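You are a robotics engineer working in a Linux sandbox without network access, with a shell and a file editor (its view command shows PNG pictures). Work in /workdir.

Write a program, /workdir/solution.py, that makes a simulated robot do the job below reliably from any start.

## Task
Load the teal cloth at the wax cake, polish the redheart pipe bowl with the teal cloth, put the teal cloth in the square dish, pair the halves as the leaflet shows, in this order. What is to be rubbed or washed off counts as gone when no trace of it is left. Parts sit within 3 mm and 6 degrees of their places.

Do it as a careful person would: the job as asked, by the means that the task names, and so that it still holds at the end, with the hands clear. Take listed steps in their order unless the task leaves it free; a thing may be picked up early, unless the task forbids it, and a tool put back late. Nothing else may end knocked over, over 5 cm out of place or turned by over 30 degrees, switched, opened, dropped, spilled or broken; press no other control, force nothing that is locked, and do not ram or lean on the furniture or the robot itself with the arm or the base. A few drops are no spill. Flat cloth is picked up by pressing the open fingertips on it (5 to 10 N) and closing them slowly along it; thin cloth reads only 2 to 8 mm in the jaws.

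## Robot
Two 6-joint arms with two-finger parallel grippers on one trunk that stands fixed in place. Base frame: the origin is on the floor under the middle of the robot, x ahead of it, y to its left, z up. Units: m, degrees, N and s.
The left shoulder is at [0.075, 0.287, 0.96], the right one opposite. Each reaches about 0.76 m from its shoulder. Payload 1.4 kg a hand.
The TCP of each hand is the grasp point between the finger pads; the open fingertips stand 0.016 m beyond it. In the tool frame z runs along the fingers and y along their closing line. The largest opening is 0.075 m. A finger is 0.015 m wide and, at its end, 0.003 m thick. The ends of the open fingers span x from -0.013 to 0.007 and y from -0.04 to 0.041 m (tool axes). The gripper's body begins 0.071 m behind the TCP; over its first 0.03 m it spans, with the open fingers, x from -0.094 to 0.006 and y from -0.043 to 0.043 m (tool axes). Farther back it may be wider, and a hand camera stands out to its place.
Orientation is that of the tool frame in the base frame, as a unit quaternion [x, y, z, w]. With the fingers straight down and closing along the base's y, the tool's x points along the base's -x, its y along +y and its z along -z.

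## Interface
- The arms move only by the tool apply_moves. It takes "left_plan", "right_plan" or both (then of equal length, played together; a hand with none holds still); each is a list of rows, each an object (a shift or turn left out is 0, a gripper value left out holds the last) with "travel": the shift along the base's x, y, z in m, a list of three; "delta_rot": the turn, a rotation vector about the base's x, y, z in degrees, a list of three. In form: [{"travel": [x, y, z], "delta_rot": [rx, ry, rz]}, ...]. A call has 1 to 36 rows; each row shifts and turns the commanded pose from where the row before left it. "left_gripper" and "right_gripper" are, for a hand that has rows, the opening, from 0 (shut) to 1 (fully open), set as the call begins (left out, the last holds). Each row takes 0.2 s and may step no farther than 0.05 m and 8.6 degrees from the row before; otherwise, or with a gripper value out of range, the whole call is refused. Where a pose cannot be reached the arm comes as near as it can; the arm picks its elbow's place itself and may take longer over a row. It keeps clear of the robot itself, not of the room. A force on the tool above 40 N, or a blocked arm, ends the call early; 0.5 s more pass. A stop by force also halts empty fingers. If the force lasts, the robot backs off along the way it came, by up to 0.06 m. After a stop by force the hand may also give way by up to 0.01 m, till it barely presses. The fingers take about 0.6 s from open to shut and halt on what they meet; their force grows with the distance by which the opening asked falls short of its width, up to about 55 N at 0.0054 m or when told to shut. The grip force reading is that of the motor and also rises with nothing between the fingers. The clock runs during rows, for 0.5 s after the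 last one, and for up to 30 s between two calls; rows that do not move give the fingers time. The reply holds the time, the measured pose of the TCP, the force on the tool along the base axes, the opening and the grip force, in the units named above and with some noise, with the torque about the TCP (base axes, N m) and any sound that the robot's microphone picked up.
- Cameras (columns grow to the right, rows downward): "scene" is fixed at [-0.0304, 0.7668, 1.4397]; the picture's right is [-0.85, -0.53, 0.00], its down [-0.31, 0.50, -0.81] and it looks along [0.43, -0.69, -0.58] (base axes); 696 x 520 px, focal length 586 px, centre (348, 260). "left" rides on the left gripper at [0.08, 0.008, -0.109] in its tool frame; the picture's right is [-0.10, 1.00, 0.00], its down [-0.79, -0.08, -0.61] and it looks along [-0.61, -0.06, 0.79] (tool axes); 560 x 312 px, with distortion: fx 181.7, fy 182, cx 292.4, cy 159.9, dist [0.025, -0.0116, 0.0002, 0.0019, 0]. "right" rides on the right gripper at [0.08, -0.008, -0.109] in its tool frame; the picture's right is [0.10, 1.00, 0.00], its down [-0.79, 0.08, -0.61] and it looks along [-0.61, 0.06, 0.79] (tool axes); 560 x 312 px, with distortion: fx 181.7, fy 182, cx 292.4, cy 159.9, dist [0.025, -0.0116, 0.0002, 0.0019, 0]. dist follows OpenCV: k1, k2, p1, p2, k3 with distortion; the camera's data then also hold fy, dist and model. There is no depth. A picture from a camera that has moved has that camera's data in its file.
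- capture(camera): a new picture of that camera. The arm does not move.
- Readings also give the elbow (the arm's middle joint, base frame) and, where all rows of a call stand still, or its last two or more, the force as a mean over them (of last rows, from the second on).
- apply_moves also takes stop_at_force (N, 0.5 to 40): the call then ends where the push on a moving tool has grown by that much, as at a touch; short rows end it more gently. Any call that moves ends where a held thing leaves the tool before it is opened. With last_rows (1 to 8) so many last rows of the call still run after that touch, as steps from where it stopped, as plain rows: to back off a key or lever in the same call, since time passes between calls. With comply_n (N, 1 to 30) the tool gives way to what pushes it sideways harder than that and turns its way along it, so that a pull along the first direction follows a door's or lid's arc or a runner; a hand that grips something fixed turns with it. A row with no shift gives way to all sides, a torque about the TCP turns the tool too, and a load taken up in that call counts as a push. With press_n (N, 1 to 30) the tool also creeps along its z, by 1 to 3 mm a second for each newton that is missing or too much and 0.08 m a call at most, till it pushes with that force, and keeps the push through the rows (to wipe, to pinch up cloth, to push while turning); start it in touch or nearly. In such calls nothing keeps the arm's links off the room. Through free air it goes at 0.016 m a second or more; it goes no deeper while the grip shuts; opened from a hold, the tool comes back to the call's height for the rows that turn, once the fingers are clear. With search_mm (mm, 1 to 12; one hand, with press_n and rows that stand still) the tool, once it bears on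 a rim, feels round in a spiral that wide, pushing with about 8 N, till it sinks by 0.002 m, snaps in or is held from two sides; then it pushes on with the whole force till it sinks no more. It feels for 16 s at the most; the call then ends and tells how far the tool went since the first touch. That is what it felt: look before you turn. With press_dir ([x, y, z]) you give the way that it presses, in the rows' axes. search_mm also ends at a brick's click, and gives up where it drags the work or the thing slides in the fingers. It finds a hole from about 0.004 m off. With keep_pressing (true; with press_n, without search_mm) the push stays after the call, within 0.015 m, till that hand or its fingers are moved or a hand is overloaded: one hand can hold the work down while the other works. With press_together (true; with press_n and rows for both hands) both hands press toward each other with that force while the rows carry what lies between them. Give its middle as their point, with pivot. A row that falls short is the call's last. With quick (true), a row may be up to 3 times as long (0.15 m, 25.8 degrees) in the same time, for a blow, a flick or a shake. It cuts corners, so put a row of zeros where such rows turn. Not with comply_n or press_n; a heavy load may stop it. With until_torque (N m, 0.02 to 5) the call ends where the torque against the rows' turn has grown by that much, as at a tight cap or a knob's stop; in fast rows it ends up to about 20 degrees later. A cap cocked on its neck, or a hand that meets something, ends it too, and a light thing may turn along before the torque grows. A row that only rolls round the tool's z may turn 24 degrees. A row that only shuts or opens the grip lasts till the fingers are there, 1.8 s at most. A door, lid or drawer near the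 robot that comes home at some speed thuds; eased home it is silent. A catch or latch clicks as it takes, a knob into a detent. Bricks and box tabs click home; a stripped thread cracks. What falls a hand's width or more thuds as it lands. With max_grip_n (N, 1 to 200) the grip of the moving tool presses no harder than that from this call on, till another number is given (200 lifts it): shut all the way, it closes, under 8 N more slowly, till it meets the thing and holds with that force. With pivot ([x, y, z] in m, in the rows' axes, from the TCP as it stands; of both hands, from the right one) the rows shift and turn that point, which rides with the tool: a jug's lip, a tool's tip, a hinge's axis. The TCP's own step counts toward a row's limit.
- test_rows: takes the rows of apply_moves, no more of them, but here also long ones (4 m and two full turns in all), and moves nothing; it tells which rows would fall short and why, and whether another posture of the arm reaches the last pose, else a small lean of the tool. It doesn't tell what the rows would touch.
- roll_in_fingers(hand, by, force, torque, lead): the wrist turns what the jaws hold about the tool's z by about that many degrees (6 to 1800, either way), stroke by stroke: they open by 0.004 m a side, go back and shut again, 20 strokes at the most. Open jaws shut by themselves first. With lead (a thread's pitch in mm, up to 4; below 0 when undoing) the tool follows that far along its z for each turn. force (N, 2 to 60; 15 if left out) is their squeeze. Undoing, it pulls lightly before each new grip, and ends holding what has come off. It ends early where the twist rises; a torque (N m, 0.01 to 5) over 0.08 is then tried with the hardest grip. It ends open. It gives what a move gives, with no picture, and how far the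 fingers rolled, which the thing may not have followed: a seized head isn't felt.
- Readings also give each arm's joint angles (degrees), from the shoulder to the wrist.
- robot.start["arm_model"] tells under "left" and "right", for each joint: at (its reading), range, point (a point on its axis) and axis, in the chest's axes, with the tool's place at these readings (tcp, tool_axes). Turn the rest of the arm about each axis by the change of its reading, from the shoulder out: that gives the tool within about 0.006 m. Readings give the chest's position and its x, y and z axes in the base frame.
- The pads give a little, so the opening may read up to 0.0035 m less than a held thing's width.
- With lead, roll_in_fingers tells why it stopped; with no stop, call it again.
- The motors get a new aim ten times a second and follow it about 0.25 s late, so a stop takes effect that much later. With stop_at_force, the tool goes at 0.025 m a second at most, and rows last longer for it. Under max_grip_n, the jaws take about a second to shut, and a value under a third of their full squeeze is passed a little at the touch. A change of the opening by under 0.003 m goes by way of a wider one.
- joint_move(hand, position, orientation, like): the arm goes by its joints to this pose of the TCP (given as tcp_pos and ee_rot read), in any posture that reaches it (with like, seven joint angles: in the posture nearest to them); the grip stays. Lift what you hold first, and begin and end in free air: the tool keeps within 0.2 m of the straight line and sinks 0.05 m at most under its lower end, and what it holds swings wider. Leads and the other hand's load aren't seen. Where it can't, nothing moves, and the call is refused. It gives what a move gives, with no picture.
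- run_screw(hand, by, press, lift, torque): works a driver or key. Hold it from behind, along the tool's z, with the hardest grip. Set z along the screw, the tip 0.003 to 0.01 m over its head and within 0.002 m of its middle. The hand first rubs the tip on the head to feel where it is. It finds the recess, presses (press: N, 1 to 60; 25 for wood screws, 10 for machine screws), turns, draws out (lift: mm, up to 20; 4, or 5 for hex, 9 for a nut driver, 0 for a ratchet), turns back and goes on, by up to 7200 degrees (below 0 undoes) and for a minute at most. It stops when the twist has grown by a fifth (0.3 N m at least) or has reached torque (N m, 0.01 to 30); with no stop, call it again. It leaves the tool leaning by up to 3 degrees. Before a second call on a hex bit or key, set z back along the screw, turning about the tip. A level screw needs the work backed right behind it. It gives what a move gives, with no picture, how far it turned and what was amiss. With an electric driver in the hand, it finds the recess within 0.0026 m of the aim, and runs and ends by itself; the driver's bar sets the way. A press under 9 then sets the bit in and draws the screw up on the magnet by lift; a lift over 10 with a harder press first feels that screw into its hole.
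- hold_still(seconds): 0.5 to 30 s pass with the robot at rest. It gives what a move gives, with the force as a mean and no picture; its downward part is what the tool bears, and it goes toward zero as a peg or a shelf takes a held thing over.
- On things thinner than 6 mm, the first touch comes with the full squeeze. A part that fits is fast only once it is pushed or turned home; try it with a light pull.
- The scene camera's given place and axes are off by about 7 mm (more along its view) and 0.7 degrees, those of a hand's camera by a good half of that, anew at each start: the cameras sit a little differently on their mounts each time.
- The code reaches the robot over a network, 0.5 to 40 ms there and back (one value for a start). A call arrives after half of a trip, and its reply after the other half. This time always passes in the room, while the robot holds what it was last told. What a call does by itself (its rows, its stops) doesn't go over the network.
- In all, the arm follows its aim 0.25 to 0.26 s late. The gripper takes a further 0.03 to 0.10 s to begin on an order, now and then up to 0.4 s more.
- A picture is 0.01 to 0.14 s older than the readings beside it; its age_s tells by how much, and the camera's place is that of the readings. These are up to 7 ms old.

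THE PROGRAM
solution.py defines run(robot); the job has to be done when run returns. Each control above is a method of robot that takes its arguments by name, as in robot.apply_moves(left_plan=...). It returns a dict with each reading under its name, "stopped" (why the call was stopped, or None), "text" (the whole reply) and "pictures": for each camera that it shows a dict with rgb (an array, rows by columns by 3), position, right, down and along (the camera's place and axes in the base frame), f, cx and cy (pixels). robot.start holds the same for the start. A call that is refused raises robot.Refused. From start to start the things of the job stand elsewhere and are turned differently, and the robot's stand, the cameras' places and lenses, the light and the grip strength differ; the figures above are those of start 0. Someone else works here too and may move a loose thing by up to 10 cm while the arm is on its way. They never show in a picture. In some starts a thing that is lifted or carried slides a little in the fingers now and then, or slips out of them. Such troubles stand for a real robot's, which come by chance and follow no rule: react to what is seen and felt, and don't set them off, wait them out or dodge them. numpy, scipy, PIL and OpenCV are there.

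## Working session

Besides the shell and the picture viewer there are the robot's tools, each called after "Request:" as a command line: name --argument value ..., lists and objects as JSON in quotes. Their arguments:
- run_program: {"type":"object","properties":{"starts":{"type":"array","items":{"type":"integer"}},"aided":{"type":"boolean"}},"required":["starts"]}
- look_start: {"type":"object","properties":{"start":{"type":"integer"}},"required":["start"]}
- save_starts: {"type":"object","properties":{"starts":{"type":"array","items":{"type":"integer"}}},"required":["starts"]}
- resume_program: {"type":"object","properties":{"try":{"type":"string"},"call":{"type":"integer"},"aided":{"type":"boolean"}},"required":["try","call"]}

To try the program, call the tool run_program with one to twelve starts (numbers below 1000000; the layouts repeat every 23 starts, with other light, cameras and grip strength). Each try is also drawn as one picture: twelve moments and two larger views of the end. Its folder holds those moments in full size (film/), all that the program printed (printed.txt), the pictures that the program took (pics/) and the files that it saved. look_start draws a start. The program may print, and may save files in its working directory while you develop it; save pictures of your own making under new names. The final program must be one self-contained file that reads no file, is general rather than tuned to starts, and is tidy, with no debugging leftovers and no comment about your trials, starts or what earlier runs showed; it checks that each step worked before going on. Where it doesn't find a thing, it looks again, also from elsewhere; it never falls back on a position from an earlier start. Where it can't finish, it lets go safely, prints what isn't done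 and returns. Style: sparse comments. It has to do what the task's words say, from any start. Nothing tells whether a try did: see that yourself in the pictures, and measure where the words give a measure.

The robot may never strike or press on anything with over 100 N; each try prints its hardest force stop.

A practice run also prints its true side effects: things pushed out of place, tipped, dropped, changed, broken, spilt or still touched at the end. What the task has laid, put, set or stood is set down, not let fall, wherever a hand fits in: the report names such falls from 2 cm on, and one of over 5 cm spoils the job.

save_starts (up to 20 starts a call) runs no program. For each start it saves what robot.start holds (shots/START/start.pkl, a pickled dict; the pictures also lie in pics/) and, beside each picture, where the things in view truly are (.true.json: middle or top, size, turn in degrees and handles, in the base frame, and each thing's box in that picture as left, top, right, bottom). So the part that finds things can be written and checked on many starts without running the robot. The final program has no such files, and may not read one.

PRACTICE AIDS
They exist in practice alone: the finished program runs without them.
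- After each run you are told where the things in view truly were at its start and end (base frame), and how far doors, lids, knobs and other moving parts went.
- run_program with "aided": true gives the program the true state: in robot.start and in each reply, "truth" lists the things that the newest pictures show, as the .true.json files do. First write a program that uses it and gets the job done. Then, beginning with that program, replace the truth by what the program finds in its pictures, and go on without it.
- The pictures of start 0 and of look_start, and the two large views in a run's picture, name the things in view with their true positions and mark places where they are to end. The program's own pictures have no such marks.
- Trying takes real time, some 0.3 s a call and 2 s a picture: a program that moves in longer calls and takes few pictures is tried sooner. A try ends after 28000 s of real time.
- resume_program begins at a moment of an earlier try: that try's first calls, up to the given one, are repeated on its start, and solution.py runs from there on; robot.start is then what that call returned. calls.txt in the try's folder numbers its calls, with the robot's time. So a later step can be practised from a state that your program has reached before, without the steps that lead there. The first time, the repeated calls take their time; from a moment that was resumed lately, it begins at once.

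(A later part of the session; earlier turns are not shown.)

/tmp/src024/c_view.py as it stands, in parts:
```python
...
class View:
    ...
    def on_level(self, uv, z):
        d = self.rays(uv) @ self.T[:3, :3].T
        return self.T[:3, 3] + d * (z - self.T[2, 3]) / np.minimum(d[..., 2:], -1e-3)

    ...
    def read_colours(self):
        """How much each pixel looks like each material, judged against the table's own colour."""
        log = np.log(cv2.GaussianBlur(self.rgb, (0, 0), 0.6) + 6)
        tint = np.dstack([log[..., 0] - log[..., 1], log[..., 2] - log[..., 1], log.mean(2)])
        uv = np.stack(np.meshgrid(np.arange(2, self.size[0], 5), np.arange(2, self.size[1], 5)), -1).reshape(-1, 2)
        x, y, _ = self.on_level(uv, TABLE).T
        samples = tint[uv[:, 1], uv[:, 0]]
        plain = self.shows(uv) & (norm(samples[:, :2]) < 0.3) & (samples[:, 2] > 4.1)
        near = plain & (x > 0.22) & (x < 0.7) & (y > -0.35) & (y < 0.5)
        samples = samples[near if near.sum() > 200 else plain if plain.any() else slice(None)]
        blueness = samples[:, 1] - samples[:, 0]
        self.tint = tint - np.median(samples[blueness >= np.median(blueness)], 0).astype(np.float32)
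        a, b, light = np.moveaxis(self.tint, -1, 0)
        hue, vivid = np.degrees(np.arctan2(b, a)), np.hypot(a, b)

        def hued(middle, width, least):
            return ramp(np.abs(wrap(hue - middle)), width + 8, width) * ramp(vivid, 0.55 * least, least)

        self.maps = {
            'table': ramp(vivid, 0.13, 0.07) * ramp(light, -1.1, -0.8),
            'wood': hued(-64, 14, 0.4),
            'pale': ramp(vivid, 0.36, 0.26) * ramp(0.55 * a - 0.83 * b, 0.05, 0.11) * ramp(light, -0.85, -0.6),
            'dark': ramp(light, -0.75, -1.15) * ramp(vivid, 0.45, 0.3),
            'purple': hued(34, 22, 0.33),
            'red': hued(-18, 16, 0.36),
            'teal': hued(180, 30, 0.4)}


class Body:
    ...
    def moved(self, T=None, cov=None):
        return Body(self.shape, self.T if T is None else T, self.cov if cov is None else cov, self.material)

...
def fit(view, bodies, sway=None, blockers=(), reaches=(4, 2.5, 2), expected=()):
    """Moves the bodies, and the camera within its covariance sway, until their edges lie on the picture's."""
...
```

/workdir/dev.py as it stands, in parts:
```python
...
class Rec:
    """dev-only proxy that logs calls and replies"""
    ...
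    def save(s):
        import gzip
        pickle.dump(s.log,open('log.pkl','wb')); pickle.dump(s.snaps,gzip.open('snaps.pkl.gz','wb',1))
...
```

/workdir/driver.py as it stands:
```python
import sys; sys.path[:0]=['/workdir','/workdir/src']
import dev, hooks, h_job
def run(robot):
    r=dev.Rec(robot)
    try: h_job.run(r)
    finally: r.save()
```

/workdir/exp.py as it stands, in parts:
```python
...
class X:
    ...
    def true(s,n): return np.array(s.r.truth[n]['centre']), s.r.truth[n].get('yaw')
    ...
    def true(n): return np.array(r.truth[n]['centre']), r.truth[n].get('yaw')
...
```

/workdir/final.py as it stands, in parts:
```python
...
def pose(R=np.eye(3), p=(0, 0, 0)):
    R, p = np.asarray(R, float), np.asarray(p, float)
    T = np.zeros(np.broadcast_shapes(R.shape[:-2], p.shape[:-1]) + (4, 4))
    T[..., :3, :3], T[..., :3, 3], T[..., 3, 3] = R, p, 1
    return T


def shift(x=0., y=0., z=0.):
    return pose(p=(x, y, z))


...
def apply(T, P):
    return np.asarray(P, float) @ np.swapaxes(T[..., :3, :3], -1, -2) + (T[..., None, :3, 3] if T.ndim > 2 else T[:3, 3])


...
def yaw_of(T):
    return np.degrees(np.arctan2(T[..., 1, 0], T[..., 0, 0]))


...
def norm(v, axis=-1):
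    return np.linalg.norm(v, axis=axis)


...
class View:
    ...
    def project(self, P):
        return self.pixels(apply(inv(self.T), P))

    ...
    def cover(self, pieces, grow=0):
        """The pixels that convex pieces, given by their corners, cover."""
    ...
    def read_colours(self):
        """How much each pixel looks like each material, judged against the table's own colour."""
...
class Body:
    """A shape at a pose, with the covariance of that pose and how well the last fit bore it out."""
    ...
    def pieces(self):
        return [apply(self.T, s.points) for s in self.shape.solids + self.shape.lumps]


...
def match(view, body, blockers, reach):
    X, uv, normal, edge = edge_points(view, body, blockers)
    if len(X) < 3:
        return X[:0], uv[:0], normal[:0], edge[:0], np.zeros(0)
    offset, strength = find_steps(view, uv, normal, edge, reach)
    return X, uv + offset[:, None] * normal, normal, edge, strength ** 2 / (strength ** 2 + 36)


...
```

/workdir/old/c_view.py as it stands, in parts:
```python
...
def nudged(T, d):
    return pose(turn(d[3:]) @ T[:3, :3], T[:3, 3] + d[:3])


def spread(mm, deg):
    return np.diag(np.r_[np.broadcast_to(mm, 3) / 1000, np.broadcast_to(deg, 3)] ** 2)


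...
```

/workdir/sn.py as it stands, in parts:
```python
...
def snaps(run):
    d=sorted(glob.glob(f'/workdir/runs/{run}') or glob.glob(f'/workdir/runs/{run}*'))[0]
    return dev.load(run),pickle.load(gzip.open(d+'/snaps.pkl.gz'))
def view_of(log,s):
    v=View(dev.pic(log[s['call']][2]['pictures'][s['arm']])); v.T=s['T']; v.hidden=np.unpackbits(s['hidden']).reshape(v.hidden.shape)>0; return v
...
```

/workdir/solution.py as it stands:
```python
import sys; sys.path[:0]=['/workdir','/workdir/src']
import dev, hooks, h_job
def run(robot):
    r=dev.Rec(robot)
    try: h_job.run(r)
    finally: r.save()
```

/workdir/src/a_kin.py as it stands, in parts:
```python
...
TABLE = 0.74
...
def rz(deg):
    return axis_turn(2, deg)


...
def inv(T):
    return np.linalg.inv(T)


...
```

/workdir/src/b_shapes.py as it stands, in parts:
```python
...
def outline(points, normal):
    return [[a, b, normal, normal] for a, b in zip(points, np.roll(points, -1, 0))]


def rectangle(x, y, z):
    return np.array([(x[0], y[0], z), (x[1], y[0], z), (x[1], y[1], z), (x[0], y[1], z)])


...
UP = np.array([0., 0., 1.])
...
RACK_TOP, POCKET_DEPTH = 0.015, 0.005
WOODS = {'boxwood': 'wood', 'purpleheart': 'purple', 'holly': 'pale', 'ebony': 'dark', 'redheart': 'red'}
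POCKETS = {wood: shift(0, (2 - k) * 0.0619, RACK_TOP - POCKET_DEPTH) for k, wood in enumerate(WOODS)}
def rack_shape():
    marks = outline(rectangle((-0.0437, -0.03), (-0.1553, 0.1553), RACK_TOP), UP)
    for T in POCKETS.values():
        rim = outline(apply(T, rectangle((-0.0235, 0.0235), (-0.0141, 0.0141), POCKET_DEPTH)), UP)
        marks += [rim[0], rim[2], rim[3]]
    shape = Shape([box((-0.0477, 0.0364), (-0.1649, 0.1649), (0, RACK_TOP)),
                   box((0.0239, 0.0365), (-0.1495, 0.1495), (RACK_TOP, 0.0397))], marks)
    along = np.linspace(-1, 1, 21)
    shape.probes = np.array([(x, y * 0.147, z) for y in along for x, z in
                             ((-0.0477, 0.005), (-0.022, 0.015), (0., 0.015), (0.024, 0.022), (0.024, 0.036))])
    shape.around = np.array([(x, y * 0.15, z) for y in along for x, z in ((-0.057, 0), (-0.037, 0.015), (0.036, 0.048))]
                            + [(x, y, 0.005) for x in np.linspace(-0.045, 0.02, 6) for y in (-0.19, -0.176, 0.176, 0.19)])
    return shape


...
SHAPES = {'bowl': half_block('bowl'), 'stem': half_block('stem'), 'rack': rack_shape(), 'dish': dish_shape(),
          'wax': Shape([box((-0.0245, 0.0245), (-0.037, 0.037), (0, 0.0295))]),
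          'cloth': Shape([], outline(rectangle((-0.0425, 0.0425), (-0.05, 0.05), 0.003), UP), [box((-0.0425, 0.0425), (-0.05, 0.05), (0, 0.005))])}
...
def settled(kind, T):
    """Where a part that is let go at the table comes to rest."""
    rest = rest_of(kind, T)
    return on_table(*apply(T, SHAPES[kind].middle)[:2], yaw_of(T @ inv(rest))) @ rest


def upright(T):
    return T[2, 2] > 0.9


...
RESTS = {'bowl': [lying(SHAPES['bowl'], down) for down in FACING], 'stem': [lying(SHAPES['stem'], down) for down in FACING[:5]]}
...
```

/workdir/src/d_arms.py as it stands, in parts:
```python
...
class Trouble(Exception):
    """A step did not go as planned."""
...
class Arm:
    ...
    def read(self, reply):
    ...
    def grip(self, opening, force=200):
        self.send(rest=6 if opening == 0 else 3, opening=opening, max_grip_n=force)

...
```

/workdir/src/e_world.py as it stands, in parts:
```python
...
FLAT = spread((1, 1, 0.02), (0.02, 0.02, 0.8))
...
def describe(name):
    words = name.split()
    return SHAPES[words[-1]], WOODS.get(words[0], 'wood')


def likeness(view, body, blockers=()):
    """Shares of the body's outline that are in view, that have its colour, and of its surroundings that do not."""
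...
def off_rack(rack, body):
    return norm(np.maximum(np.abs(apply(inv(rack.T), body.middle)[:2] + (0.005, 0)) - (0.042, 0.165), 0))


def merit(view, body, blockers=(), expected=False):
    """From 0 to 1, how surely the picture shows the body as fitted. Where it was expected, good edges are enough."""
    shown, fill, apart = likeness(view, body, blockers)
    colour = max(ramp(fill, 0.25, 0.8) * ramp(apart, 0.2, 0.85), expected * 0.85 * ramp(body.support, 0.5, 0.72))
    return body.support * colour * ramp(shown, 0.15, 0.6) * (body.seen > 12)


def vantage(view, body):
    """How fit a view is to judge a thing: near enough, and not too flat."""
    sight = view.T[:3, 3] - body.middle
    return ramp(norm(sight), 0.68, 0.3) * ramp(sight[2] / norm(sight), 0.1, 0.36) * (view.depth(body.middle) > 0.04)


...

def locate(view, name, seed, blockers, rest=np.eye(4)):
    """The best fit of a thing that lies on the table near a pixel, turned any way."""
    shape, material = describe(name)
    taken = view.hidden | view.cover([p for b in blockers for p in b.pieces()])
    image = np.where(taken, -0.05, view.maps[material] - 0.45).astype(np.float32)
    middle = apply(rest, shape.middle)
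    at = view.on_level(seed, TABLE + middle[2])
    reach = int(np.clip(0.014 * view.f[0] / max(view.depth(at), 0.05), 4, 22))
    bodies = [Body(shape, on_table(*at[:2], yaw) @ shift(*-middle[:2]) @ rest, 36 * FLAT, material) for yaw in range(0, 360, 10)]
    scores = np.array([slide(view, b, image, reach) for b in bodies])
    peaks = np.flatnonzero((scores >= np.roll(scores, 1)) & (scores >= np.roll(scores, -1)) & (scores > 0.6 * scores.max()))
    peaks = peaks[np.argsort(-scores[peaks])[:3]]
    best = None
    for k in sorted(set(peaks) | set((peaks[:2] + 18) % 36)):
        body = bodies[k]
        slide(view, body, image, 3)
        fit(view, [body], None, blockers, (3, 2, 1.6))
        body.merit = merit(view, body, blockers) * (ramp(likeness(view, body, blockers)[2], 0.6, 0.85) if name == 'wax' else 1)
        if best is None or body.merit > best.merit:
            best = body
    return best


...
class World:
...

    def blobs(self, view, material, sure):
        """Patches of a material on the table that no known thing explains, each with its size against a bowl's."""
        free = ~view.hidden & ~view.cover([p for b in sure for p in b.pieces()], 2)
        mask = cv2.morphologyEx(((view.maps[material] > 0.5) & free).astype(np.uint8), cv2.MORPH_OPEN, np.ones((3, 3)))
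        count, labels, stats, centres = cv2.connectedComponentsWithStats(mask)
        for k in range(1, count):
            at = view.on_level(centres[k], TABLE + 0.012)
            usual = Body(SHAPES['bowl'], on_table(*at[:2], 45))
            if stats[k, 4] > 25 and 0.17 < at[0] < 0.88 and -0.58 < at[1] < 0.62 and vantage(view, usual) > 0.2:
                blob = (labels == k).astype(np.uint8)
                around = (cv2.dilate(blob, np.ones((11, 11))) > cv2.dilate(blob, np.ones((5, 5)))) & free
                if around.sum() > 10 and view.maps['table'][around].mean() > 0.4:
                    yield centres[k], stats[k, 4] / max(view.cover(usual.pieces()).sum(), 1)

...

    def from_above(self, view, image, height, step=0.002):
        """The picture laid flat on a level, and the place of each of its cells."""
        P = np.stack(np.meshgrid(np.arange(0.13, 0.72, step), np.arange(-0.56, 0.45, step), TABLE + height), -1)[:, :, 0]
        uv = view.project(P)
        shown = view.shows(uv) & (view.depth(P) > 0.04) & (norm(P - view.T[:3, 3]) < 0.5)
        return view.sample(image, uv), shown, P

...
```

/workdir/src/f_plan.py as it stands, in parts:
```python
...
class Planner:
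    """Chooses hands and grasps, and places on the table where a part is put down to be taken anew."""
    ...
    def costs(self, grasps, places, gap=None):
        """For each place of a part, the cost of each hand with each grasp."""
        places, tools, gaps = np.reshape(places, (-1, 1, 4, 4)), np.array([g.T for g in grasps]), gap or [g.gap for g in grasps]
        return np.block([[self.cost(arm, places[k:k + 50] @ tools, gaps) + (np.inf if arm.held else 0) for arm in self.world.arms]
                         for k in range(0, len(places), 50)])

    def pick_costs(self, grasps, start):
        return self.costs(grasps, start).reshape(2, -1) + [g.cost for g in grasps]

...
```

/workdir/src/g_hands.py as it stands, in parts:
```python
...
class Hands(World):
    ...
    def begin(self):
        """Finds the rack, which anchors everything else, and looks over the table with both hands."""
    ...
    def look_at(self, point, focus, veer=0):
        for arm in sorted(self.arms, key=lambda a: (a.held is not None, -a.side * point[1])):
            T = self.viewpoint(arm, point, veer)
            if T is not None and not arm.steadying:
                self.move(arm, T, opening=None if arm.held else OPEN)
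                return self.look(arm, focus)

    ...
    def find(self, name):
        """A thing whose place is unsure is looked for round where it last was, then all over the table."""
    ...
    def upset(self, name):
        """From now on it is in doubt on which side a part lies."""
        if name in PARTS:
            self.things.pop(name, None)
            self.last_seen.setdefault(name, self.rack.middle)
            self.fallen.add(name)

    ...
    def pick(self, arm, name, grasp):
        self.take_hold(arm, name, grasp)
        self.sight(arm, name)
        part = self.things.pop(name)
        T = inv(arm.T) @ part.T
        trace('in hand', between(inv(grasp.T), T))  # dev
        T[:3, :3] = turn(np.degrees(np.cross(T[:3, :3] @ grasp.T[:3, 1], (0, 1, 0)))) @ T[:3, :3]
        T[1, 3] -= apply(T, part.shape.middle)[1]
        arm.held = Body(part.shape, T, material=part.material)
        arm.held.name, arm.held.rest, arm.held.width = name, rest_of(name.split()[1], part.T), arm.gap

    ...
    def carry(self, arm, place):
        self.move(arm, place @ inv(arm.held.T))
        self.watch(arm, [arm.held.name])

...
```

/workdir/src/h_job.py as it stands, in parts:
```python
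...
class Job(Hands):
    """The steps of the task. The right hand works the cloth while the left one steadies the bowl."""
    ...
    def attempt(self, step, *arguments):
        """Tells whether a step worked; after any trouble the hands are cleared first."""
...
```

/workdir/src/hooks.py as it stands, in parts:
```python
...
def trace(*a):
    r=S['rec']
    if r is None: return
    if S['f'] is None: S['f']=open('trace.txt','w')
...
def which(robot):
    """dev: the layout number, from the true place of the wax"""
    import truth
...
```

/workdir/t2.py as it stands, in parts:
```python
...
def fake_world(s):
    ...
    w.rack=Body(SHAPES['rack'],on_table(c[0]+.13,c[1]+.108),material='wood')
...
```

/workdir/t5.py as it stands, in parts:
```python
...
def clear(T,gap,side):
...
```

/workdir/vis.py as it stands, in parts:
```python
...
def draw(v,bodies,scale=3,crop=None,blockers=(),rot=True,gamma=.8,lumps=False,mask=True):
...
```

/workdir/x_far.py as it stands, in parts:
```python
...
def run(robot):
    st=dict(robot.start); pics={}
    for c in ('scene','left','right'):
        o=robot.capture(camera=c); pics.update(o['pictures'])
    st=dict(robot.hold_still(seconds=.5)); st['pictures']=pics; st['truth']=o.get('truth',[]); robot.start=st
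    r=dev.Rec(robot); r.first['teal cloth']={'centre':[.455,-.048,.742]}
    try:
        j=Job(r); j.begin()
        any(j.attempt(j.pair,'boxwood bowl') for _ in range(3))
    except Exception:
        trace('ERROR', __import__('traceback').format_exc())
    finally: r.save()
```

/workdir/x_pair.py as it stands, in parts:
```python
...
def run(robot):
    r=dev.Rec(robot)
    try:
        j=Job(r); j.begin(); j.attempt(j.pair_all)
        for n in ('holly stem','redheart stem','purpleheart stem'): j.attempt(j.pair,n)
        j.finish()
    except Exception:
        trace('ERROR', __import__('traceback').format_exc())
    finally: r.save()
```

```bash
cd /workdir && cat x_drop.py | head -50; cat vis.py | head -40; cat t6.py
```

```text
import sys; sys.path[:0]=['/workdir','/workdir/src']
import dev, hooks
from h_job import *
def run(robot):
    r=dev.Rec(robot)
    try:
        j=Job(r); j.begin(); lay=hooks.which(robot); rng=np.random.default_rng(lay)
        names={0:['boxwood bowl','holly stem','ebony bowl','purpleheart stem','holly bowl'],14:['holly bowl','ebony stem','boxwood stem','purpleheart bowl','boxwood bowl']}[lay]
        for i,name in enumerate(names):
            kind=name.split()[1]
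            def drop():
                start=j.find(name).T; p=Planner(j,[name]); grasps=GRASPS[kind][2]
                R=[RESTS[kind][k] for k in ((1,),(2,3),(4,),(1,),(2,3))[i]]
                R=[shift(z=.03)@pose(turn(np.array(t)))@x for x in R for t in ((0,0,0),(25,0,0),(-25,0,0),(0,25,0),(0,-25,0))]
                if i in (0,3): R=[shift(z=.05)@pose(turn(np.array(t)))@RESTS[kind][0] for t in ((0,125,0),(0,-125,0),(125,0,0),(-125,0,0),(0,110,0),(0,-110,0))]
                goals,extra=p.staging(R,6,30); table=p.costs(grasps,goals)+extra[:,None]
                first=p.pick_costs(grasps,start).ravel(); k=(first+table.min(0)).argmin(); goal=goals[table[:,k].argmin()]
                arm,g=j.arms[k//len(grasps)],grasps[k%len(grasps)]
                trace('X drop',name,(first+table.min(0))[k])
                if not np.isfinite((first+table.min(0))[k]): raise Trouble('no drop')
                j.pick(arm,name,g); j.carry(arm,goal); arm.held=None; j.last_seen[name]=arm.T[:3,3]; arm.grip(OPEN); j.upset(name)
            def right():
                for _ in range(6):
                    T=j.find(name).T
                    if upright(T): trace('X upright',name,true(name)); return
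                    leg=j.route_home(name,T); trace('LEG',name,leg.arm.name,leg.cost,leg.grasp.width*1e3,leg.grasp.cost)
                    if not np.isfinite(leg.cost): raise Trouble('inf')
                    j.pick(leg.arm,name,leg.grasp); j.put_down(leg.arm,leg.place,leg.grasp.gap)
            if j.attempt(drop): any(j.attempt(right) for _ in range(3))
    except Exception:
        trace('ERROR', __import__('traceback').format_exc())
    finally: r.save()
from exp import *
import json,cv2,glob,mos,truth as TR
def V(f):
    f=f[:-4] if f.endswith('.png') else f
    j=json.load(open(f+'.json')); j['rgb']=cv2.imread(f+'.png')[...,::-1]; v=View(j); v.file=f; return v
def tpose(t):
    c=t['centre']; return on_table(c[0],c[1],t['yaw'])@shift(.0014*('stem' in t['name']))
def draw(v,bodies,scale=3,crop=None,blockers=(),rot=True,gamma=.8,lumps=False,mask=True):
    im=(255*(v.rgb[...,::-1]/255)**gamma).astype(np.uint8)
    if mask: im[v.hidden]=im[v.hidden]*.7+np.array([70,20,0])
    im=cv2.resize(im,None,fx=scale,fy=scale,interpolation=cv2.INTER_CUBIC)
    pt=lambda p: tuple(np.rint(((p+.5)*scale-.5)*8).astype(int).tolist())
    for b in bodies:
        X,uv,n,e=edge_points(v,b,blockers)
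        for p in uv: cv2.circle(im,pt(p),5,(0,255,0) if b.support>.6 else (0,0,255),-1,cv2.LINE_AA,3)
        if lumps:
            for s in b.shape.lumps:
                for p in v.project(apply(b.T,s.points)): cv2.circle(im,pt(p),6,(255,255,0),-1,cv2.LINE_AA,3)
    if crop is not None:
        c=(np.array(crop)*scale).astype(int).clip(0); im=im[c[1]:c[3],c[0]:c[2]]
    return np.ascontiguousarray(im[::-1,::-1]) if rot else im
def save(ims,cols): mos.mosaic(ims,'v/a.jpg',cols,1)
def tname(n): return {'wax':'wax cake','dish':'square dish'}.get(n,n.replace(' ',' pipe '))
from t2 import *
np.set_printoptions(suppress=True,precision=1)
for k in RESTS:
    print(k,len(GRASPS[k][2]),[(np.round(r[2,:3],2).tolist(),round(apply(r,SHAPES[k].middle)[2]*1e3,1)) for r in RESTS[k]])
w,T=fake_world(int(sys.argv[1])); rng=np.random.default_rng(0)
for n in ('boxwood bowl','holly stem'):
  kind=n.split()[1]; p0=w.things[n].middle
  for i,rest in enumerate(RESTS[kind][1:],1):
   for yaw in rng.integers(0,360,2):
    S=on_table(*p0[:2],yaw)@rest; txt=f'{kind} {i} yaw {yaw}:'; t=time.time()
    for leg in range(5):
        r=Planner(w,[n]).route_upright(kind,S)
        if not np.isfinite(r.cost): txt+=' NONE'; break
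        def lean(G): return f"{np.degrees(np.arccos(-G[2,2]))*-np.sign(G[2,0]):.0f}/{r.arm.joints(G)[5]:.0f}"
        N=settled(kind,r.place); j=int(np.argmax([x[2,:3]@N[2,:3] for x in RESTS[kind]]))
        txt+=f" [{2*r.cost:.0f}] {r.arm.name[0]}{'E' if r.grasp.width>.04 else ''} g{r.grasp.cost:.1f} {lean(S@r.grasp.T)}>{lean(r.place@r.grasp.T)} ->{j}({np.degrees(np.arccos(min(1,N[2,:3]@r.place[2,:3]))):.0f})"
        S=N
        if upright(S): break
    print(txt,f'{time.time()-t:.0f}s')
```

```bash
cd /workdir && cat > x_rack.py <<'E'
import sys; sys.path[:0]=['/workdir','/workdir/src']
import dev, hooks
from h_job import *
def run(robot):
    r=dev.Rec(robot)
    try:
        j=Job(r); j.begin(); lay=hooks.which(robot); rng=np.random.default_rng(lay)
        names={0:['boxwood bowl','holly stem','ebony bowl','purpleheart stem','redheart stem'],14:['ebony stem','boxwood stem','purpleheart bowl','holly bowl','boxwood bowl']}[lay]
        for i,name in enumerate(names):
            kind=name.split()[1]
            def drop():
                start=j.find(name).T; p=Planner(j,[name]); grasps=GRASPS[kind][2]
                x=(-.012,-.05,-.02,0.,-.045)[i]; y=(.13,-.13,.06,-.065,0)[i]
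                Rs=Rotation.random(60,random_state=lay*10+i).as_matrix()
                goals=np.array([j.rack.T@pose(R,(x,y,.075))@shift(*-SHAPES[kind].middle) for R in Rs]); table=p.costs(grasps,goals)
                first=p.pick_costs(grasps,start).ravel(); k=(first+table.min(0)).argmin(); goal=goals[table[:,k].argmin()]
                arm,g=j.arms[k//len(grasps)],grasps[k%len(grasps)]
                if not np.isfinite((first+table.min(0))[k]): raise Trouble('no drop')
                j.pick(arm,name,g); j.carry(arm,goal); arm.held=None; j.last_seen[name]=apply(goal,SHAPES[kind].middle); arm.grip(OPEN); j.upset(name)
                j.look_at(j.last_seen[name],())
                t=r.truth[name.replace(' ',' pipe ')]; at=np.array(t['centre'])-np.array(r.first['teal cloth']['centre'])-(.13,.108,0)
                trace('X dropped',name,true(name))
                at=apply(j.rack.T,at)
                for veer in (-45,0,45): j.look_at(at,(),veer)
                trace('X seen',name,at*1e3,true(name))
            j.attempt(drop)
    except Exception:
        trace('ERROR', __import__('traceback').format_exc())
    finally: r.save()
E
cp x_rack.py solution.py
```

```text
(no output)
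```

Request:
run_program --starts '[0,14]' --aided true

```text
start 0: the program ran to its end; ended at 242 s after 138 calls; force stops 0; side effects: none; picture: runs/031_start0/film.png
truly, at the start (base frame, m): teal cloth middle [0.455, 0.002, 0.742], its own corners [[0.408, 0.049, 0.742], [0.417, -0.05, 0.742], [0.501, -0.044, 0.742], [0.492, 0.055, 0.742]], 100% lying open; wax cake middle [0.429, -0.115, 0.755], turned 23.0 degrees; redheart pipe bowl middle [0.343, -0.306, 0.757], turned -136.0 degrees; square dish top [0.27, -0.134, 0.744], turned -99.0 degrees; boxwood pipe bowl middle [0.445, 0.311, 0.757], turned -57.0 degrees; boxwood pipe stem middle [0.55, -0.263, 0.745], turned -21.0 degrees; purpleheart pipe bowl middle [0.504, 0.418, 0.757], turned 29.0 degrees; purpleheart pipe stem middle [0.598, -0.115, 0.745], turned -29.0 degrees; holly pipe bowl middle [0.591, 0.424, 0.757], turned 133.0 degrees; holly pipe stem middle [0.523, -0.109, 0.745], turned 5.0 degrees; ebony pipe bowl middle [0.407, 0.244, 0.757], turned 2.0 degrees; ebony pipe stem middle [0.632, -0.183, 0.745], turned 20.0 degrees; redheart pipe stem middle [0.519, -0.185, 0.745], turned 17.0 degrees; square dish middle [0.27, -0.134, 0.748], turned -99.0 degrees
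truly, at the end (base frame, m): teal cloth middle [0.454, 0.002, 0.742], its own corners [[0.408, 0.05, 0.742], [0.415, -0.05, 0.742], [0.499, -0.045, 0.741], [0.492, 0.054, 0.742]], 100% lying open; wax cake middle [0.429, -0.115, 0.755], turned 23.0 degrees; redheart pipe bowl middle [0.343, -0.306, 0.757], turned -136.0 degrees; square dish top [0.27, -0.134, 0.744], turned -99.0 degrees; boxwood pipe bowl middle [0.373, 0.302, 0.757], turned -51.0 degrees; boxwood pipe stem middle [0.55, -0.263, 0.745], turned -21.0 degrees; purpleheart pipe bowl middle [0.504, 0.418, 0.757], turned 29.0 degrees; purpleheart pipe stem middle [0.583, 0.045, 0.772], turned -94.0 degrees; holly pipe bowl middle [0.591, 0.424, 0.757], turned 133.0 degrees; holly pipe stem middle [0.498, -0.035, 0.747], turned 7.0 degrees; ebony pipe bowl middle [0.557, 0.208, 0.773], turned -69.0 degrees; ebony pipe stem middle [0.632, -0.183, 0.745], turned 20.0 degrees; redheart pipe stem middle [0.574, 0.111, 0.761], turned 3.0 degrees; leaflet middle [0.746, 0.186, 0.873], turned -88.0 degrees; square dish middle [0.27, -0.134, 0.748], turned -99.0 degrees; thumb nut middle [0.567, 0.485, 0.769], turned -90.0 degrees
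Setback: the boxwood bowl is not where it was.

start 14: the program ran to its end; ended at 331 s after 155 calls; force stops 0; side effects: none; picture: runs/031_start14/film.png
truly, at the start (base frame, m): teal cloth middle [0.455, -0.148, 0.742], its own corners [[0.408, -0.101, 0.742], [0.417, -0.2, 0.742], [0.501, -0.194, 0.742], [0.492, -0.095, 0.742]], 100% lying open; wax cake middle [0.329, -0.226, 0.755], turned 111.0 degrees; redheart pipe bowl middle [0.467, -0.452, 0.757], turned -93.0 degrees; square dish top [0.255, -0.343, 0.744], turned -89.0 degrees; boxwood pipe bowl middle [0.456, 0.221, 0.757], turned -178.0 degrees; boxwood pipe stem middle [0.408, -0.314, 0.745], turned -12.0 degrees; purpleheart pipe bowl middle [0.278, 0.206, 0.757], turned -26.0 degrees; purpleheart pipe stem middle [0.602, -0.244, 0.745], turned -4.0 degrees; holly pipe bowl middle [0.647, 0.169, 0.757], turned -128.0 degrees; holly pipe stem middle [0.493, -0.264, 0.745], turned 45.0 degrees; ebony pipe bowl middle [0.296, 0.055, 0.757], turned -23.0 degrees; ebony pipe stem middle [0.616, -0.366, 0.745], turned 10.0 degrees; redheart pipe stem middle [0.512, -0.336, 0.745], turned 15.0 degrees; small drill bush middle [0.425, 0.381, 0.758], turned -90.0 degrees; small drill bush middle [0.425, 0.339, 0.758], turned -90.0 degrees; square dish middle [0.255, -0.343, 0.748], turned -89.0 degrees
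truly, at the end (base frame, m): teal cloth middle [0.455, -0.148, 0.742], its own corners [[0.408, -0.101, 0.742], [0.417, -0.2, 0.742], [0.501, -0.194, 0.742], [0.492, -0.095, 0.742]], 100% lying open; wax cake middle [0.329, -0.226, 0.755], turned 111.0 degrees; redheart pipe bowl middle [0.467, -0.452, 0.757], turned -93.0 degrees; square dish top [0.255, -0.343, 0.744], turned -89.0 degrees; boxwood pipe bowl middle [0.56, -0.059, 0.773], turned 163.0 degrees; boxwood pipe stem middle [0.524, -0.188, 0.755], turned 14.0 degrees; purpleheart pipe bowl middle [0.561, 0.045, 0.778], turned 4.0 degrees; purpleheart pipe stem middle [0.602, -0.244, 0.745], turned -4.0 degrees; holly pipe bowl middle [0.56, -0.132, 0.773], turned 138.0 degrees; holly pipe stem middle [0.493, -0.264, 0.745], turned 45.0 degrees; ebony pipe bowl middle [0.296, 0.055, 0.757], turned -23.0 degrees; ebony pipe stem middle [0.59, 0.18, 0.745], turned -154.0 degrees; redheart pipe stem middle [0.512, -0.336, 0.745], turned 15.0 degrees; small drill bush middle [0.425, 0.381, 0.758], turned -90.0 degrees; leaflet middle [0.797, -0.154, 0.873], turned -85.0 degrees; large drill bush middle [0.515, 0.385, 0.758], turned -90.0 degrees
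```

```bash
cd /workdir && cp driver.py solution.py; grep -h "X \|TROUBLE\|ERROR" runs/031_start*/trace.txt | cut -c1-130
```

```text
36 p15 t62 TROUBLE the boxwood bowl is not where it was
57 p21 t96 X dropped holly stem TRUE [-87.0, -145.0, 7.0] 7.0 10
64 p24 t106 X seen holly stem [506.6 -45.5 745.6] TRUE [-87.0, -145.0, 7.0] 7.0 10
82 p30 t137 X dropped ebony bowl TRUE [-28.0, 98.0, 33.0] -69.0 90
90 p33 t150 X seen ebony bowl [564.5 197.9 770.4] TRUE [-28.0, 98.0, 33.0] -69.0 90
107 p39 t185 X dropped purpleheart stem TRUE [-2.0, -65.0, 32.0] -94.0 90
114 p42 t195 X seen purpleheart stem [591.2 35.0 770.3] TRUE [-2.0, -65.0, 32.0] -94.0 90
132 p48 t233 X dropped redheart stem TRUE [-11.0, 1.0, 21.0] 3.0 15
138 p51 t242 X seen redheart stem [581.9 100.9 758.9] TRUE [-11.0, 1.0, 21.0] 3.0 15
53 p20 t113 X dropped ebony stem TRUE [5.0, 220.0, 5.0] -154.0 15
59 p23 t125 X seen ebony stem [612.8 196.0 744.0] TRUE [5.0, 220.0, 5.0] -154.0 15
75 p29 t156 X dropped boxwood stem TRUE [-61.0, -148.0, 15.0] 14.0 41
84 p32 t174 X seen boxwood stem [545.7 -171.8 752.1] TRUE [-61.0, -148.0, 15.0] 14.0 41
104 p38 t211 X dropped purpleheart bowl TRUE [-24.0, 85.0, 38.0] 4.0 90
110 p41 t223 X seen purpleheart bowl [583.3 61.0 776.3] TRUE [-24.0, 85.0, 38.0] 4.0 90
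126 p47 t264 X dropped holly bowl TRUE [-25.0, -92.0, 33.0] 138.0 90
132 p50 t275 X seen holly bowl [581.8 -116.0 770.4] TRUE [-25.0, -92.0, 33.0] 138.0 90
149 p56 t318 X dropped boxwood bowl TRUE [-25.0, -19.0, 33.0] 163.0 0
155 p59 t331 X seen boxwood bowl [582.0 -43.0 770.8] TRUE [-25.0, -19.0, 33.0] 163.0 0
```

```bash
cd /workdir
cat > rk.py <<'E'
from sn import *
import re
def cases():
    out=[]
    for run in ('031_start0','031_start14'):
        log,S=snaps(run)
        for l in open(f'runs/{run}/trace.txt'):
            m=re.match(r'\d+ p(\d+) t\d+ X seen (\w+ \w+) \[(.*?)\] TRUE \[.*\] (.*)',l)
            if m: k=int(m[1]); out.append((log,S[k-4:k],m[2],np.array(m[3].split(),float)/1e3,m[4]))
    return out
if __name__=='__main__':
    ims=[]
    for log,S,name,at,t in cases():
        for s in S[1:]:
            v=view_of(log,s); u=np.clip(v.project(at).astype(int),40,v.size-41)
            im=cv2.resize(v.rgb[u[1]-36:u[1]+36,u[0]-40:u[0]+40,::-1].astype(np.uint8)[::-1,::-1],None,fx=2,fy=2,interpolation=cv2.INTER_CUBIC); ims.append(im)
    save(ims,9)
E
python rk.py
```

```text
(no output)
```

View /workdir/v/a.jpg

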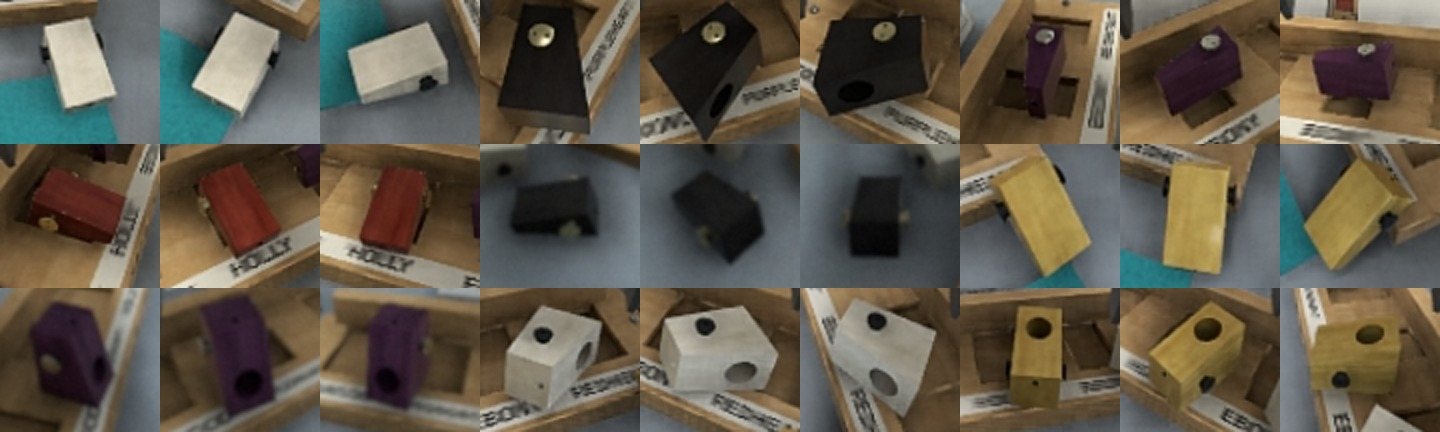

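```bash
cd /workdir && cat > hu.py <<'E'
from sn import *
for run in ('031_start0','031_start14','029_start34','029_start58','026_start8','024_start40','024_start41','024_start35'):
    log,S=snaps(run); H={'box':[],'rack':[],'wax':[]}; M={m:[] for m in ('pale','dark','purple','red')}
    for s in S[:44:2]:
        if s['score']<.6: continue
        v=view_of(log,s); v.read_colours(); a,b=v.tint[...,0],v.tint[...,1]; hue=np.degrees(np.arctan2(b,a)); viv=np.hypot(a,b)
        B={n:Body(SHAPES[n.split()[-1]],T) for n,(T,*_) in s['things'].items()}
        er=lambda m:(cv2.erode(m.astype(np.uint8),np.ones((5,5)))>0)&~v.hidden
        for n in s['fresh']&set(B):
            if 'boxwood' in n or n=='wax':
                m=er(v.cover(B[n].pieces()[:1])); H['wax' if n=='wax' else 'box']+=list(hue[m&(viv>.3)])
        m=er(v.cover(Body(SHAPES['rack'],s['rack']).pieces()))&~v.cover([p for b in B.values() for p in b.pieces()],3)
        H['rack']+=list(hue[m&(viv>.3)&(hue<-20)])
        for k in M: M[k]+=list(v.maps[k][m])
    print(run[4:],{k:np.round(np.percentile(h,[2,10,50,90,98])).astype(int).tolist() for k,h in H.items() if h and k!='wax'},{k:round(float(np.mean(np.array(x)>.5)),3) for k,x in M.items()})
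E
python hu.py
```

```text
start0 {'box': [-73, -72, -70, -68, -61], 'rack': [-59, -58, -56, -55, -53]} {'pale': 0.201, 'dark': 0.022, 'purple': 0.006, 'red': 0.002}
start14 {'box': [-73, -72, -71, -69, -64], 'rack': [-59, -58, -56, -54, -53]} {'pale': 0.143, 'dark': 0.002, 'purple': 0.012, 'red': 0.002}
start34 {'box': [-72, -71, -70, -68, -65], 'rack': [-59, -58, -56, -54, -53]} {'pale': 0.145, 'dark': 0.0, 'purple': 0.0, 'red': 0.0}
start58 {'box': [-73, -72, -71, -69, -65], 'rack': [-59, -58, -56, -54, -53]} {'pale': 0.129, 'dark': 0.0, 'purple': 0.0, 'red': 0.0}
start8 {'box': [-73, -72, -70, -65, -63], 'rack': [-60, -58, -56, -53, -51]} {'pale': 0.162, 'dark': 0.0, 'purple': 0.0, 'red': 0.0}
start40 {'box': [-73, -72, -70, -67, -64], 'rack': [-59, -58, -56, -54, -53]} {'pale': 0.145, 'dark': 0.0, 'purple': 0.0, 'red': 0.0}
start41 {'box': [-73, -72, -69, -66, -64], 'rack': [-58, -57, -55, -54, -53]} {'pale': 0.142, 'dark': 0.0, 'purple': 0.0, 'red': 0.0}
start35 {'box': [-73, -72, -71, -68, -66], 'rack': [-60, -58, -56, -54, -53]} {'pale': 0.154, 'dark': 0.0, 'purple': 0.0, 'red': 0.0}
```

```bash
cd /workdir && cp -r src old/src031 && cat > sub.py <<'E'
def sub(p,*pairs):
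    p='/workdir/src/'+p; s=open(p).read()
    for a,b in pairs:
        if isinstance(a,tuple):
            i=s.index(a[0]); j=s.index(a[1],i); s=s[:i]+b+s[j:]; continue
        assert s.count(a)==1,(p,a,s.count(a))
        s=s.replace(a,b)
    open(p,'w').write(s)
E
python - <<'E'
from sub import sub
sub('b_shapes.py',("{'boxwood': 'wood',","{'boxwood': 'yellow',"),
("""    marks = outline(rectangle((-0.0437, -0.03), (-0.1553, 0.1553), RACK_TOP), UP)
""","""    marks = outline(LABEL, UP)
"""),
("""WOODS = {""","""LABEL = rectangle((-0.0437, -0.03), (-0.1553, 0.1553), RACK_TOP)
WOODS = {"""))
sub('c_view.py',("""            'wood': hued(-64, 14, 0.4),
""","""            'wood': hued(-64, 14, 0.4),
            'yellow': hued(-72, 7, 0.4),
"""))
sub('e_world.py',("WOODS.get(words[0], 'wood')","WOODS.get(words[0], 'yellow')"),
('''def locate(view, name, seed, blockers, rest=np.eye(4)):
    """The best fit of a thing that lies on the table near a pixel, turned any way."""
    shape, material = describe(name)
    taken = view.hidden | view.cover([p for b in blockers for p in b.pieces()])
    image = np.where(taken, -0.05, view.maps[material] - 0.45).astype(np.float32)
''','''def locate(view, name, seed, blockers, taken, rest=np.eye(4)):
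    """The best fit of a thing that lies near a pixel, turned any way. Pixels that are taken tell nothing."""
    shape, material = describe(name)
    image = np.where(taken, -0.05, view.maps[material] - 0.45).astype(np.float32)
'''),
(("    def blobs(self","    def from_above"),'''    def blobs(self, view, material, taken):
        """Patches of a material on the table or the rack that nothing explains, each with its size against a bowl's."""
        mask = cv2.morphologyEx(((view.maps[material] > 0.5) & ~taken).astype(np.uint8), cv2.MORPH_OPEN, np.ones((3, 3)))
        count, labels, stats, centres = cv2.connectedComponentsWithStats(mask)
        on_rack = view.cover(self.rack.pieces())
        for k in range(1, count):
            blob = (labels == k).astype(np.uint8)
            at = view.on_level(centres[k], TABLE + 0.013 + RACK_TOP * on_rack[blob > 0].mean())
            usual = Body(SHAPES['bowl'], shift(*at - 0.013 * UP) @ pose(rz(45)))
            if stats[k, 4] > 25 and 0.17 < at[0] < 0.88 and -0.58 < at[1] < 0.62 and vantage(view, usual) > 0.2:
                around = (cv2.dilate(blob, np.ones((11, 11))) > cv2.dilate(blob, np.ones((5, 5)))) & ~taken
                if around.sum() > 10 and np.maximum(view.maps['table'], on_rack)[around].mean() > 0.4:
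                    yield at, stats[k, 4] / max(view.cover(usual.pieces()).sum(), 1)

    def search(self, view, material, kinds, doubted):
        sure = [self.rack] + [b for n, b in self.things.items() if n not in doubted and b.trust > 0.5]
        taken = [view.hidden | view.cover([p for b in sure for p in b.pieces()], grow) for grow in (2, 0)]
        for at, size in self.blobs(view, material, taken[0]):
            found = {n: locate(view, n, view.project(at), sure, taken[1]) for n in kinds if (1.2 < size < 5 if n == 'wax' else 0.2 < size < 1.9)}
            found = {n: b for n, b in found.items() if b and b.merit > 0.5 and off_rack(self.rack, b) > 0.005}
            if not found:
                continue
            name = max(found, key=lambda n: found[n].merit + 0.05 * (n in doubted))
            body = found[name]
            body.trust = body.merit * vantage(view, body)
            rivals = {n: b for n, b in self.things.items() if n == name or b.shape.solids and norm((b.middle - body.middle)[:2]) < 0.024}
            if all(body.merit > b.merit + 0.03 if n in view.fresh else body.trust > b.trust for n, b in rivals.items()):
                for n in rivals:
                    del self.things[n]
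                self.things[name] = body
                view.fresh = view.fresh - set(rivals) | {name}

    def lookalikes(self, view, name):
        """The pixels that are hidden, or show something else of a part's colour."""
        material = describe(name)[1]
        pieces = [p for n, b in self.things.items() if n != name and b.trust > 0.3 and b.material == material for p in b.pieces()]
        return view.hidden | view.cover(pieces + [apply(self.rack.T, LABEL)] * (material == 'pale'), 2)

    def strays(self, view, name):
        """Where the picture shows wood of a fallen part's kind that nothing else explains, the likeliest place first."""
        places = [at for at, size in self.blobs(view, describe(name)[1], self.lookalikes(view, name)) if 0.2 < size < 1.9]
        return sorted(places, key=lambda at: norm(at - self.last_seen[name]))

    def recognise(self, name, at, views):
        """A fallen part may lie on any side, on the rack or propped up; each way is tried against all the pictures."""
        others, kind = [self.rack] + [b for n, b in self.things.items() if n != name], name.split()[1]
        (shape, material), rng = describe(name), np.random.default_rng(0)

        def refined(T, cov, reaches):
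            body = Body(shape, T, cov, material)
            for view in views:
                body.cov = body.cov + 0.05 * cov
                fit(view, [body], None, others, reaches)
            fits = [body.moved(cov=0.5 * FLAT) for view in views]
            for view, b in zip(views, fits):
                fit(view, [b], None, others, (1.8,))
            body.merit = np.average([merit(v, b, others) for v, b in zip(views, fits)], None, [likeness(v, body, others)[0] + 0.01 for v in views])
            body.merit -= 30 * max(TABLE - 0.002 - apply(body.T, shape.corners)[:, 2].min(), 0)
            return body

        rests = [shift(z=max(at[2] - TABLE - 0.013, 0)) @ rest for rest in RESTS[kind]]
        firsts = [locate(view, name, view.project(at), others, self.lookalikes(view, name), rest) for view in views for rest in rests]
        bodies = [refined(body.T, spread(3, 5), (3, 2, 1.6)) for body in firsts]
        for keep in (8, 6, 4, 3, 2):
            bodies = sorted(bodies, key=lambda b: -b.merit)[:keep]
            for k in list(range(keep)) * 3:
                T = nudged(bodies[k].T @ shift(*shape.middle), rng.normal(0, np.repeat([0.001, 12], 3))) @ shift(*-shape.middle)
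                bodies[k] = max(bodies[k], refined(T, spread(4, 10), (4, 2.5, 1.8)), key=lambda b: b.merit)
        flat = [refined(settled(kind, b.T), 9 * FLAT, (3, 2, 1.6)) for b in bodies]
        best = max(bodies + flat, key=lambda b: b.merit + 0.06 * (b in flat))
        trace('recognise', name, best in flat, best.merit, best.middle * 1e3, best.T[2, :3], yaw_of(best.T), true(name))  # dev
        if best.merit > 0.55:
            best.trust, best.cov = best.merit, FLAT if best in flat else spread(1, 1.5)
            self.things[name], self.last_seen[name] = best, best.middle
            if upright(best.T) and best in flat:
                self.fallen.remove(name)

'''))
sub('g_hands.py',("""        part = self.things.pop(name)
        T = inv(arm.T) @ part.T
""","""        part = self.things.pop(name)
        if upright(part.T):
            self.fallen.discard(name)
        T = inv(arm.T) @ part.T
"""))
E
cat t2.py | head -24; cat > rk2.py <<'E'
from rk import *
from t2 import fake_world
import time
np.set_printoptions(suppress=True,precision=2)
def world(s):
    w,_=fake_world(0); w.rack=Body(SHAPES['rack'],s['rack'],material='wood'); w.things.clear()
    for n,(T,su,m,t) in s['things'].items():
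        b=w.things[n]=Body(SHAPES[n.split()[-1]],T,material={'cloth':'teal','dish':None}.get(n,describe(n)[1])); b.trust=t
    return w
if __name__=='__main__':
  ims=[]; C=cases(); found={}
  for i,(log,S,name,at,t) in enumerate(C):
    if len(sys.argv)>1 and i not in eval(sys.argv[1]): continue
    w=world(S[0]); V=[view_of(log,s) for s in S]
    for (l,n),b in found.items():
        if l==id(log): w.things[n]=b
    for v in V: v.read_colours()
    w.things.pop(name,None); w.fallen.add(name); w.last_seen[name]=at+(.03,.02,0); t0=time.time()
    st=w.strays(V[0],name)
    if not st: print(name,'NO STRAY'); st=[at]
    w.recognise(name,st[0],V[1:]); b=w.things.get(name)
    print(i,name,'strays',len(st),np.round((st[0]-at)*1e3),'true',t,'|',b and (round(float(b.merit),2),np.round((b.middle-at)*1e3),b.T[2,:3],round(yaw_of(b.T))),f'{time.time()-t0:.0f}s')
    if b: found[id(log),name]=b; b.support=1
    for v in V[1:]:
        u=np.clip(v.project(at).astype(int),40,v.size-41); ims.append(draw(v,[b] if b else [],2,(u[0]-40,u[1]-36,u[0]+40,u[1]+36),[w.rack],mask=False))
  save(ims,9); pickle.dump([(n,b.T) for (l,n),b in found.items()],open('v/found.pkl','wb'))
E
python rk2.py
```

```text
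from surv import *
from f_plan import *
import time
def fake_world(s):
    T,st=TR.load(s); f=type('F',(),{'start':st})(); w=World(f); c=np.array(T['teal cloth']['centre'])
    w.rack=Body(SHAPES['rack'],on_table(c[0]+.13,c[1]+.108),material='wood')
    for n in PARTS+['wax','dish']: w.things[n]=Body(SHAPES[n.split()[-1]],tpose(T[tname(n)]))
    P=w.CELLS; w.bare[:]=(P[:,0]>.19)&(P[:,1]>w.rack.T[1,3]-.46)
    if 'bush board' in T: pass
    return w,T
if __name__=='__main__':
  for s in map(int,sys.argv[1:]):
    w,T=fake_world(s); o=[]; t=time.time()
    for n in PARTS:
        wood,kind=n.split(); home=w.rack.T@POCKETS[wood]@(SEAT if kind=='stem' else np.eye(4)); txt=n[:3]+kind[0].upper()
        for leg in range(5):
            p=Planner(w,[n,wood+' bowl'] if kind=='stem' else [n]); r=p.route_home(kind,w.things[n].T,home)
            if not np.isfinite(r.cost): txt+=' NONE'; break
            arm,g,to,last,total=r; G=g.T
            if leg==0: txt+=f'[{total:.0f}]'
            txt+=f" {arm.name[0]}{'E' if g.width>.04 else '+' if G[0,0]<0 else '-'}{np.degrees(np.arcsin(G[2,0]*-1)):.0f}{'S' if .03<g.width<.04 else ''}{'n' if g.gap<.05 else ''}"; w.things[n].T=to
            if last: break
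        w.things[n].T=home; o+=[txt] if 'NONE' in txt or float(txt.split('[')[1].split(']')[0])>23 or 'E' in txt or 'n' in txt else []
    print(s,f'{time.time()-t:.0f}s',' | '.join(o))
0 holly stem strays 1 [-2.  0.  7.] true 7.0 10 | (0.87, array([-0.,  0.,  6.]), array([-0.1 ,  0.01,  1.  ]), 7) 7s
1 ebony bowl strays 1 [ 3.  5. -2.] true -69.0 90 | (0.85, array([3., 2., 2.]), array([0.17, 0.99, 0.  ]), -69) 9s
2 purpleheart stem strays 1 [-1. -0. -2.] true -94.0 90 | (0.62, array([-2.,  1.,  0.]), array([0.12, 0.99, 0.02]), -78) 7s
3 redheart stem strays 1 [-3.  1.  9.] true 3.0 15 | (0.84, array([-0.,  0.,  5.]), array([-0.01,  0.02,  1.  ]), 4) 8s
4 ebony stem strays 1 [-8. -3.  9.] true -154.0 15 | (0.67, array([2., 1., 3.]), array([ 0., -0.,  1.]), -154) 7s
5 boxwood stem strays 1 [-4. -0.  6.] true 14.0 41 | (0.87, array([-2., -0.,  5.]), array([ 0.44, -0.07,  0.89]), 12) 7s
6 purpleheart bowl strays 1 [ 9. -3. -8.] true 4.0 90 | (0.7, array([4., 0., 2.]), array([ 1.  , -0.  , -0.04]), 168) 7s
7 holly bowl strays 4 [ 8.  1. -2.] true 138.0 90 | (0.67, array([2., 2., 3.]), array([ 0.16, -0.99,  0.  ]), 138) 8s
8 boxwood bowl strays 2 [ 3.  0. -3.] true 163.0 0 | (0.84, array([-1.,  1.,  0.]), array([-0.  , -0.01,  1.  ]), 162) 8s
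```

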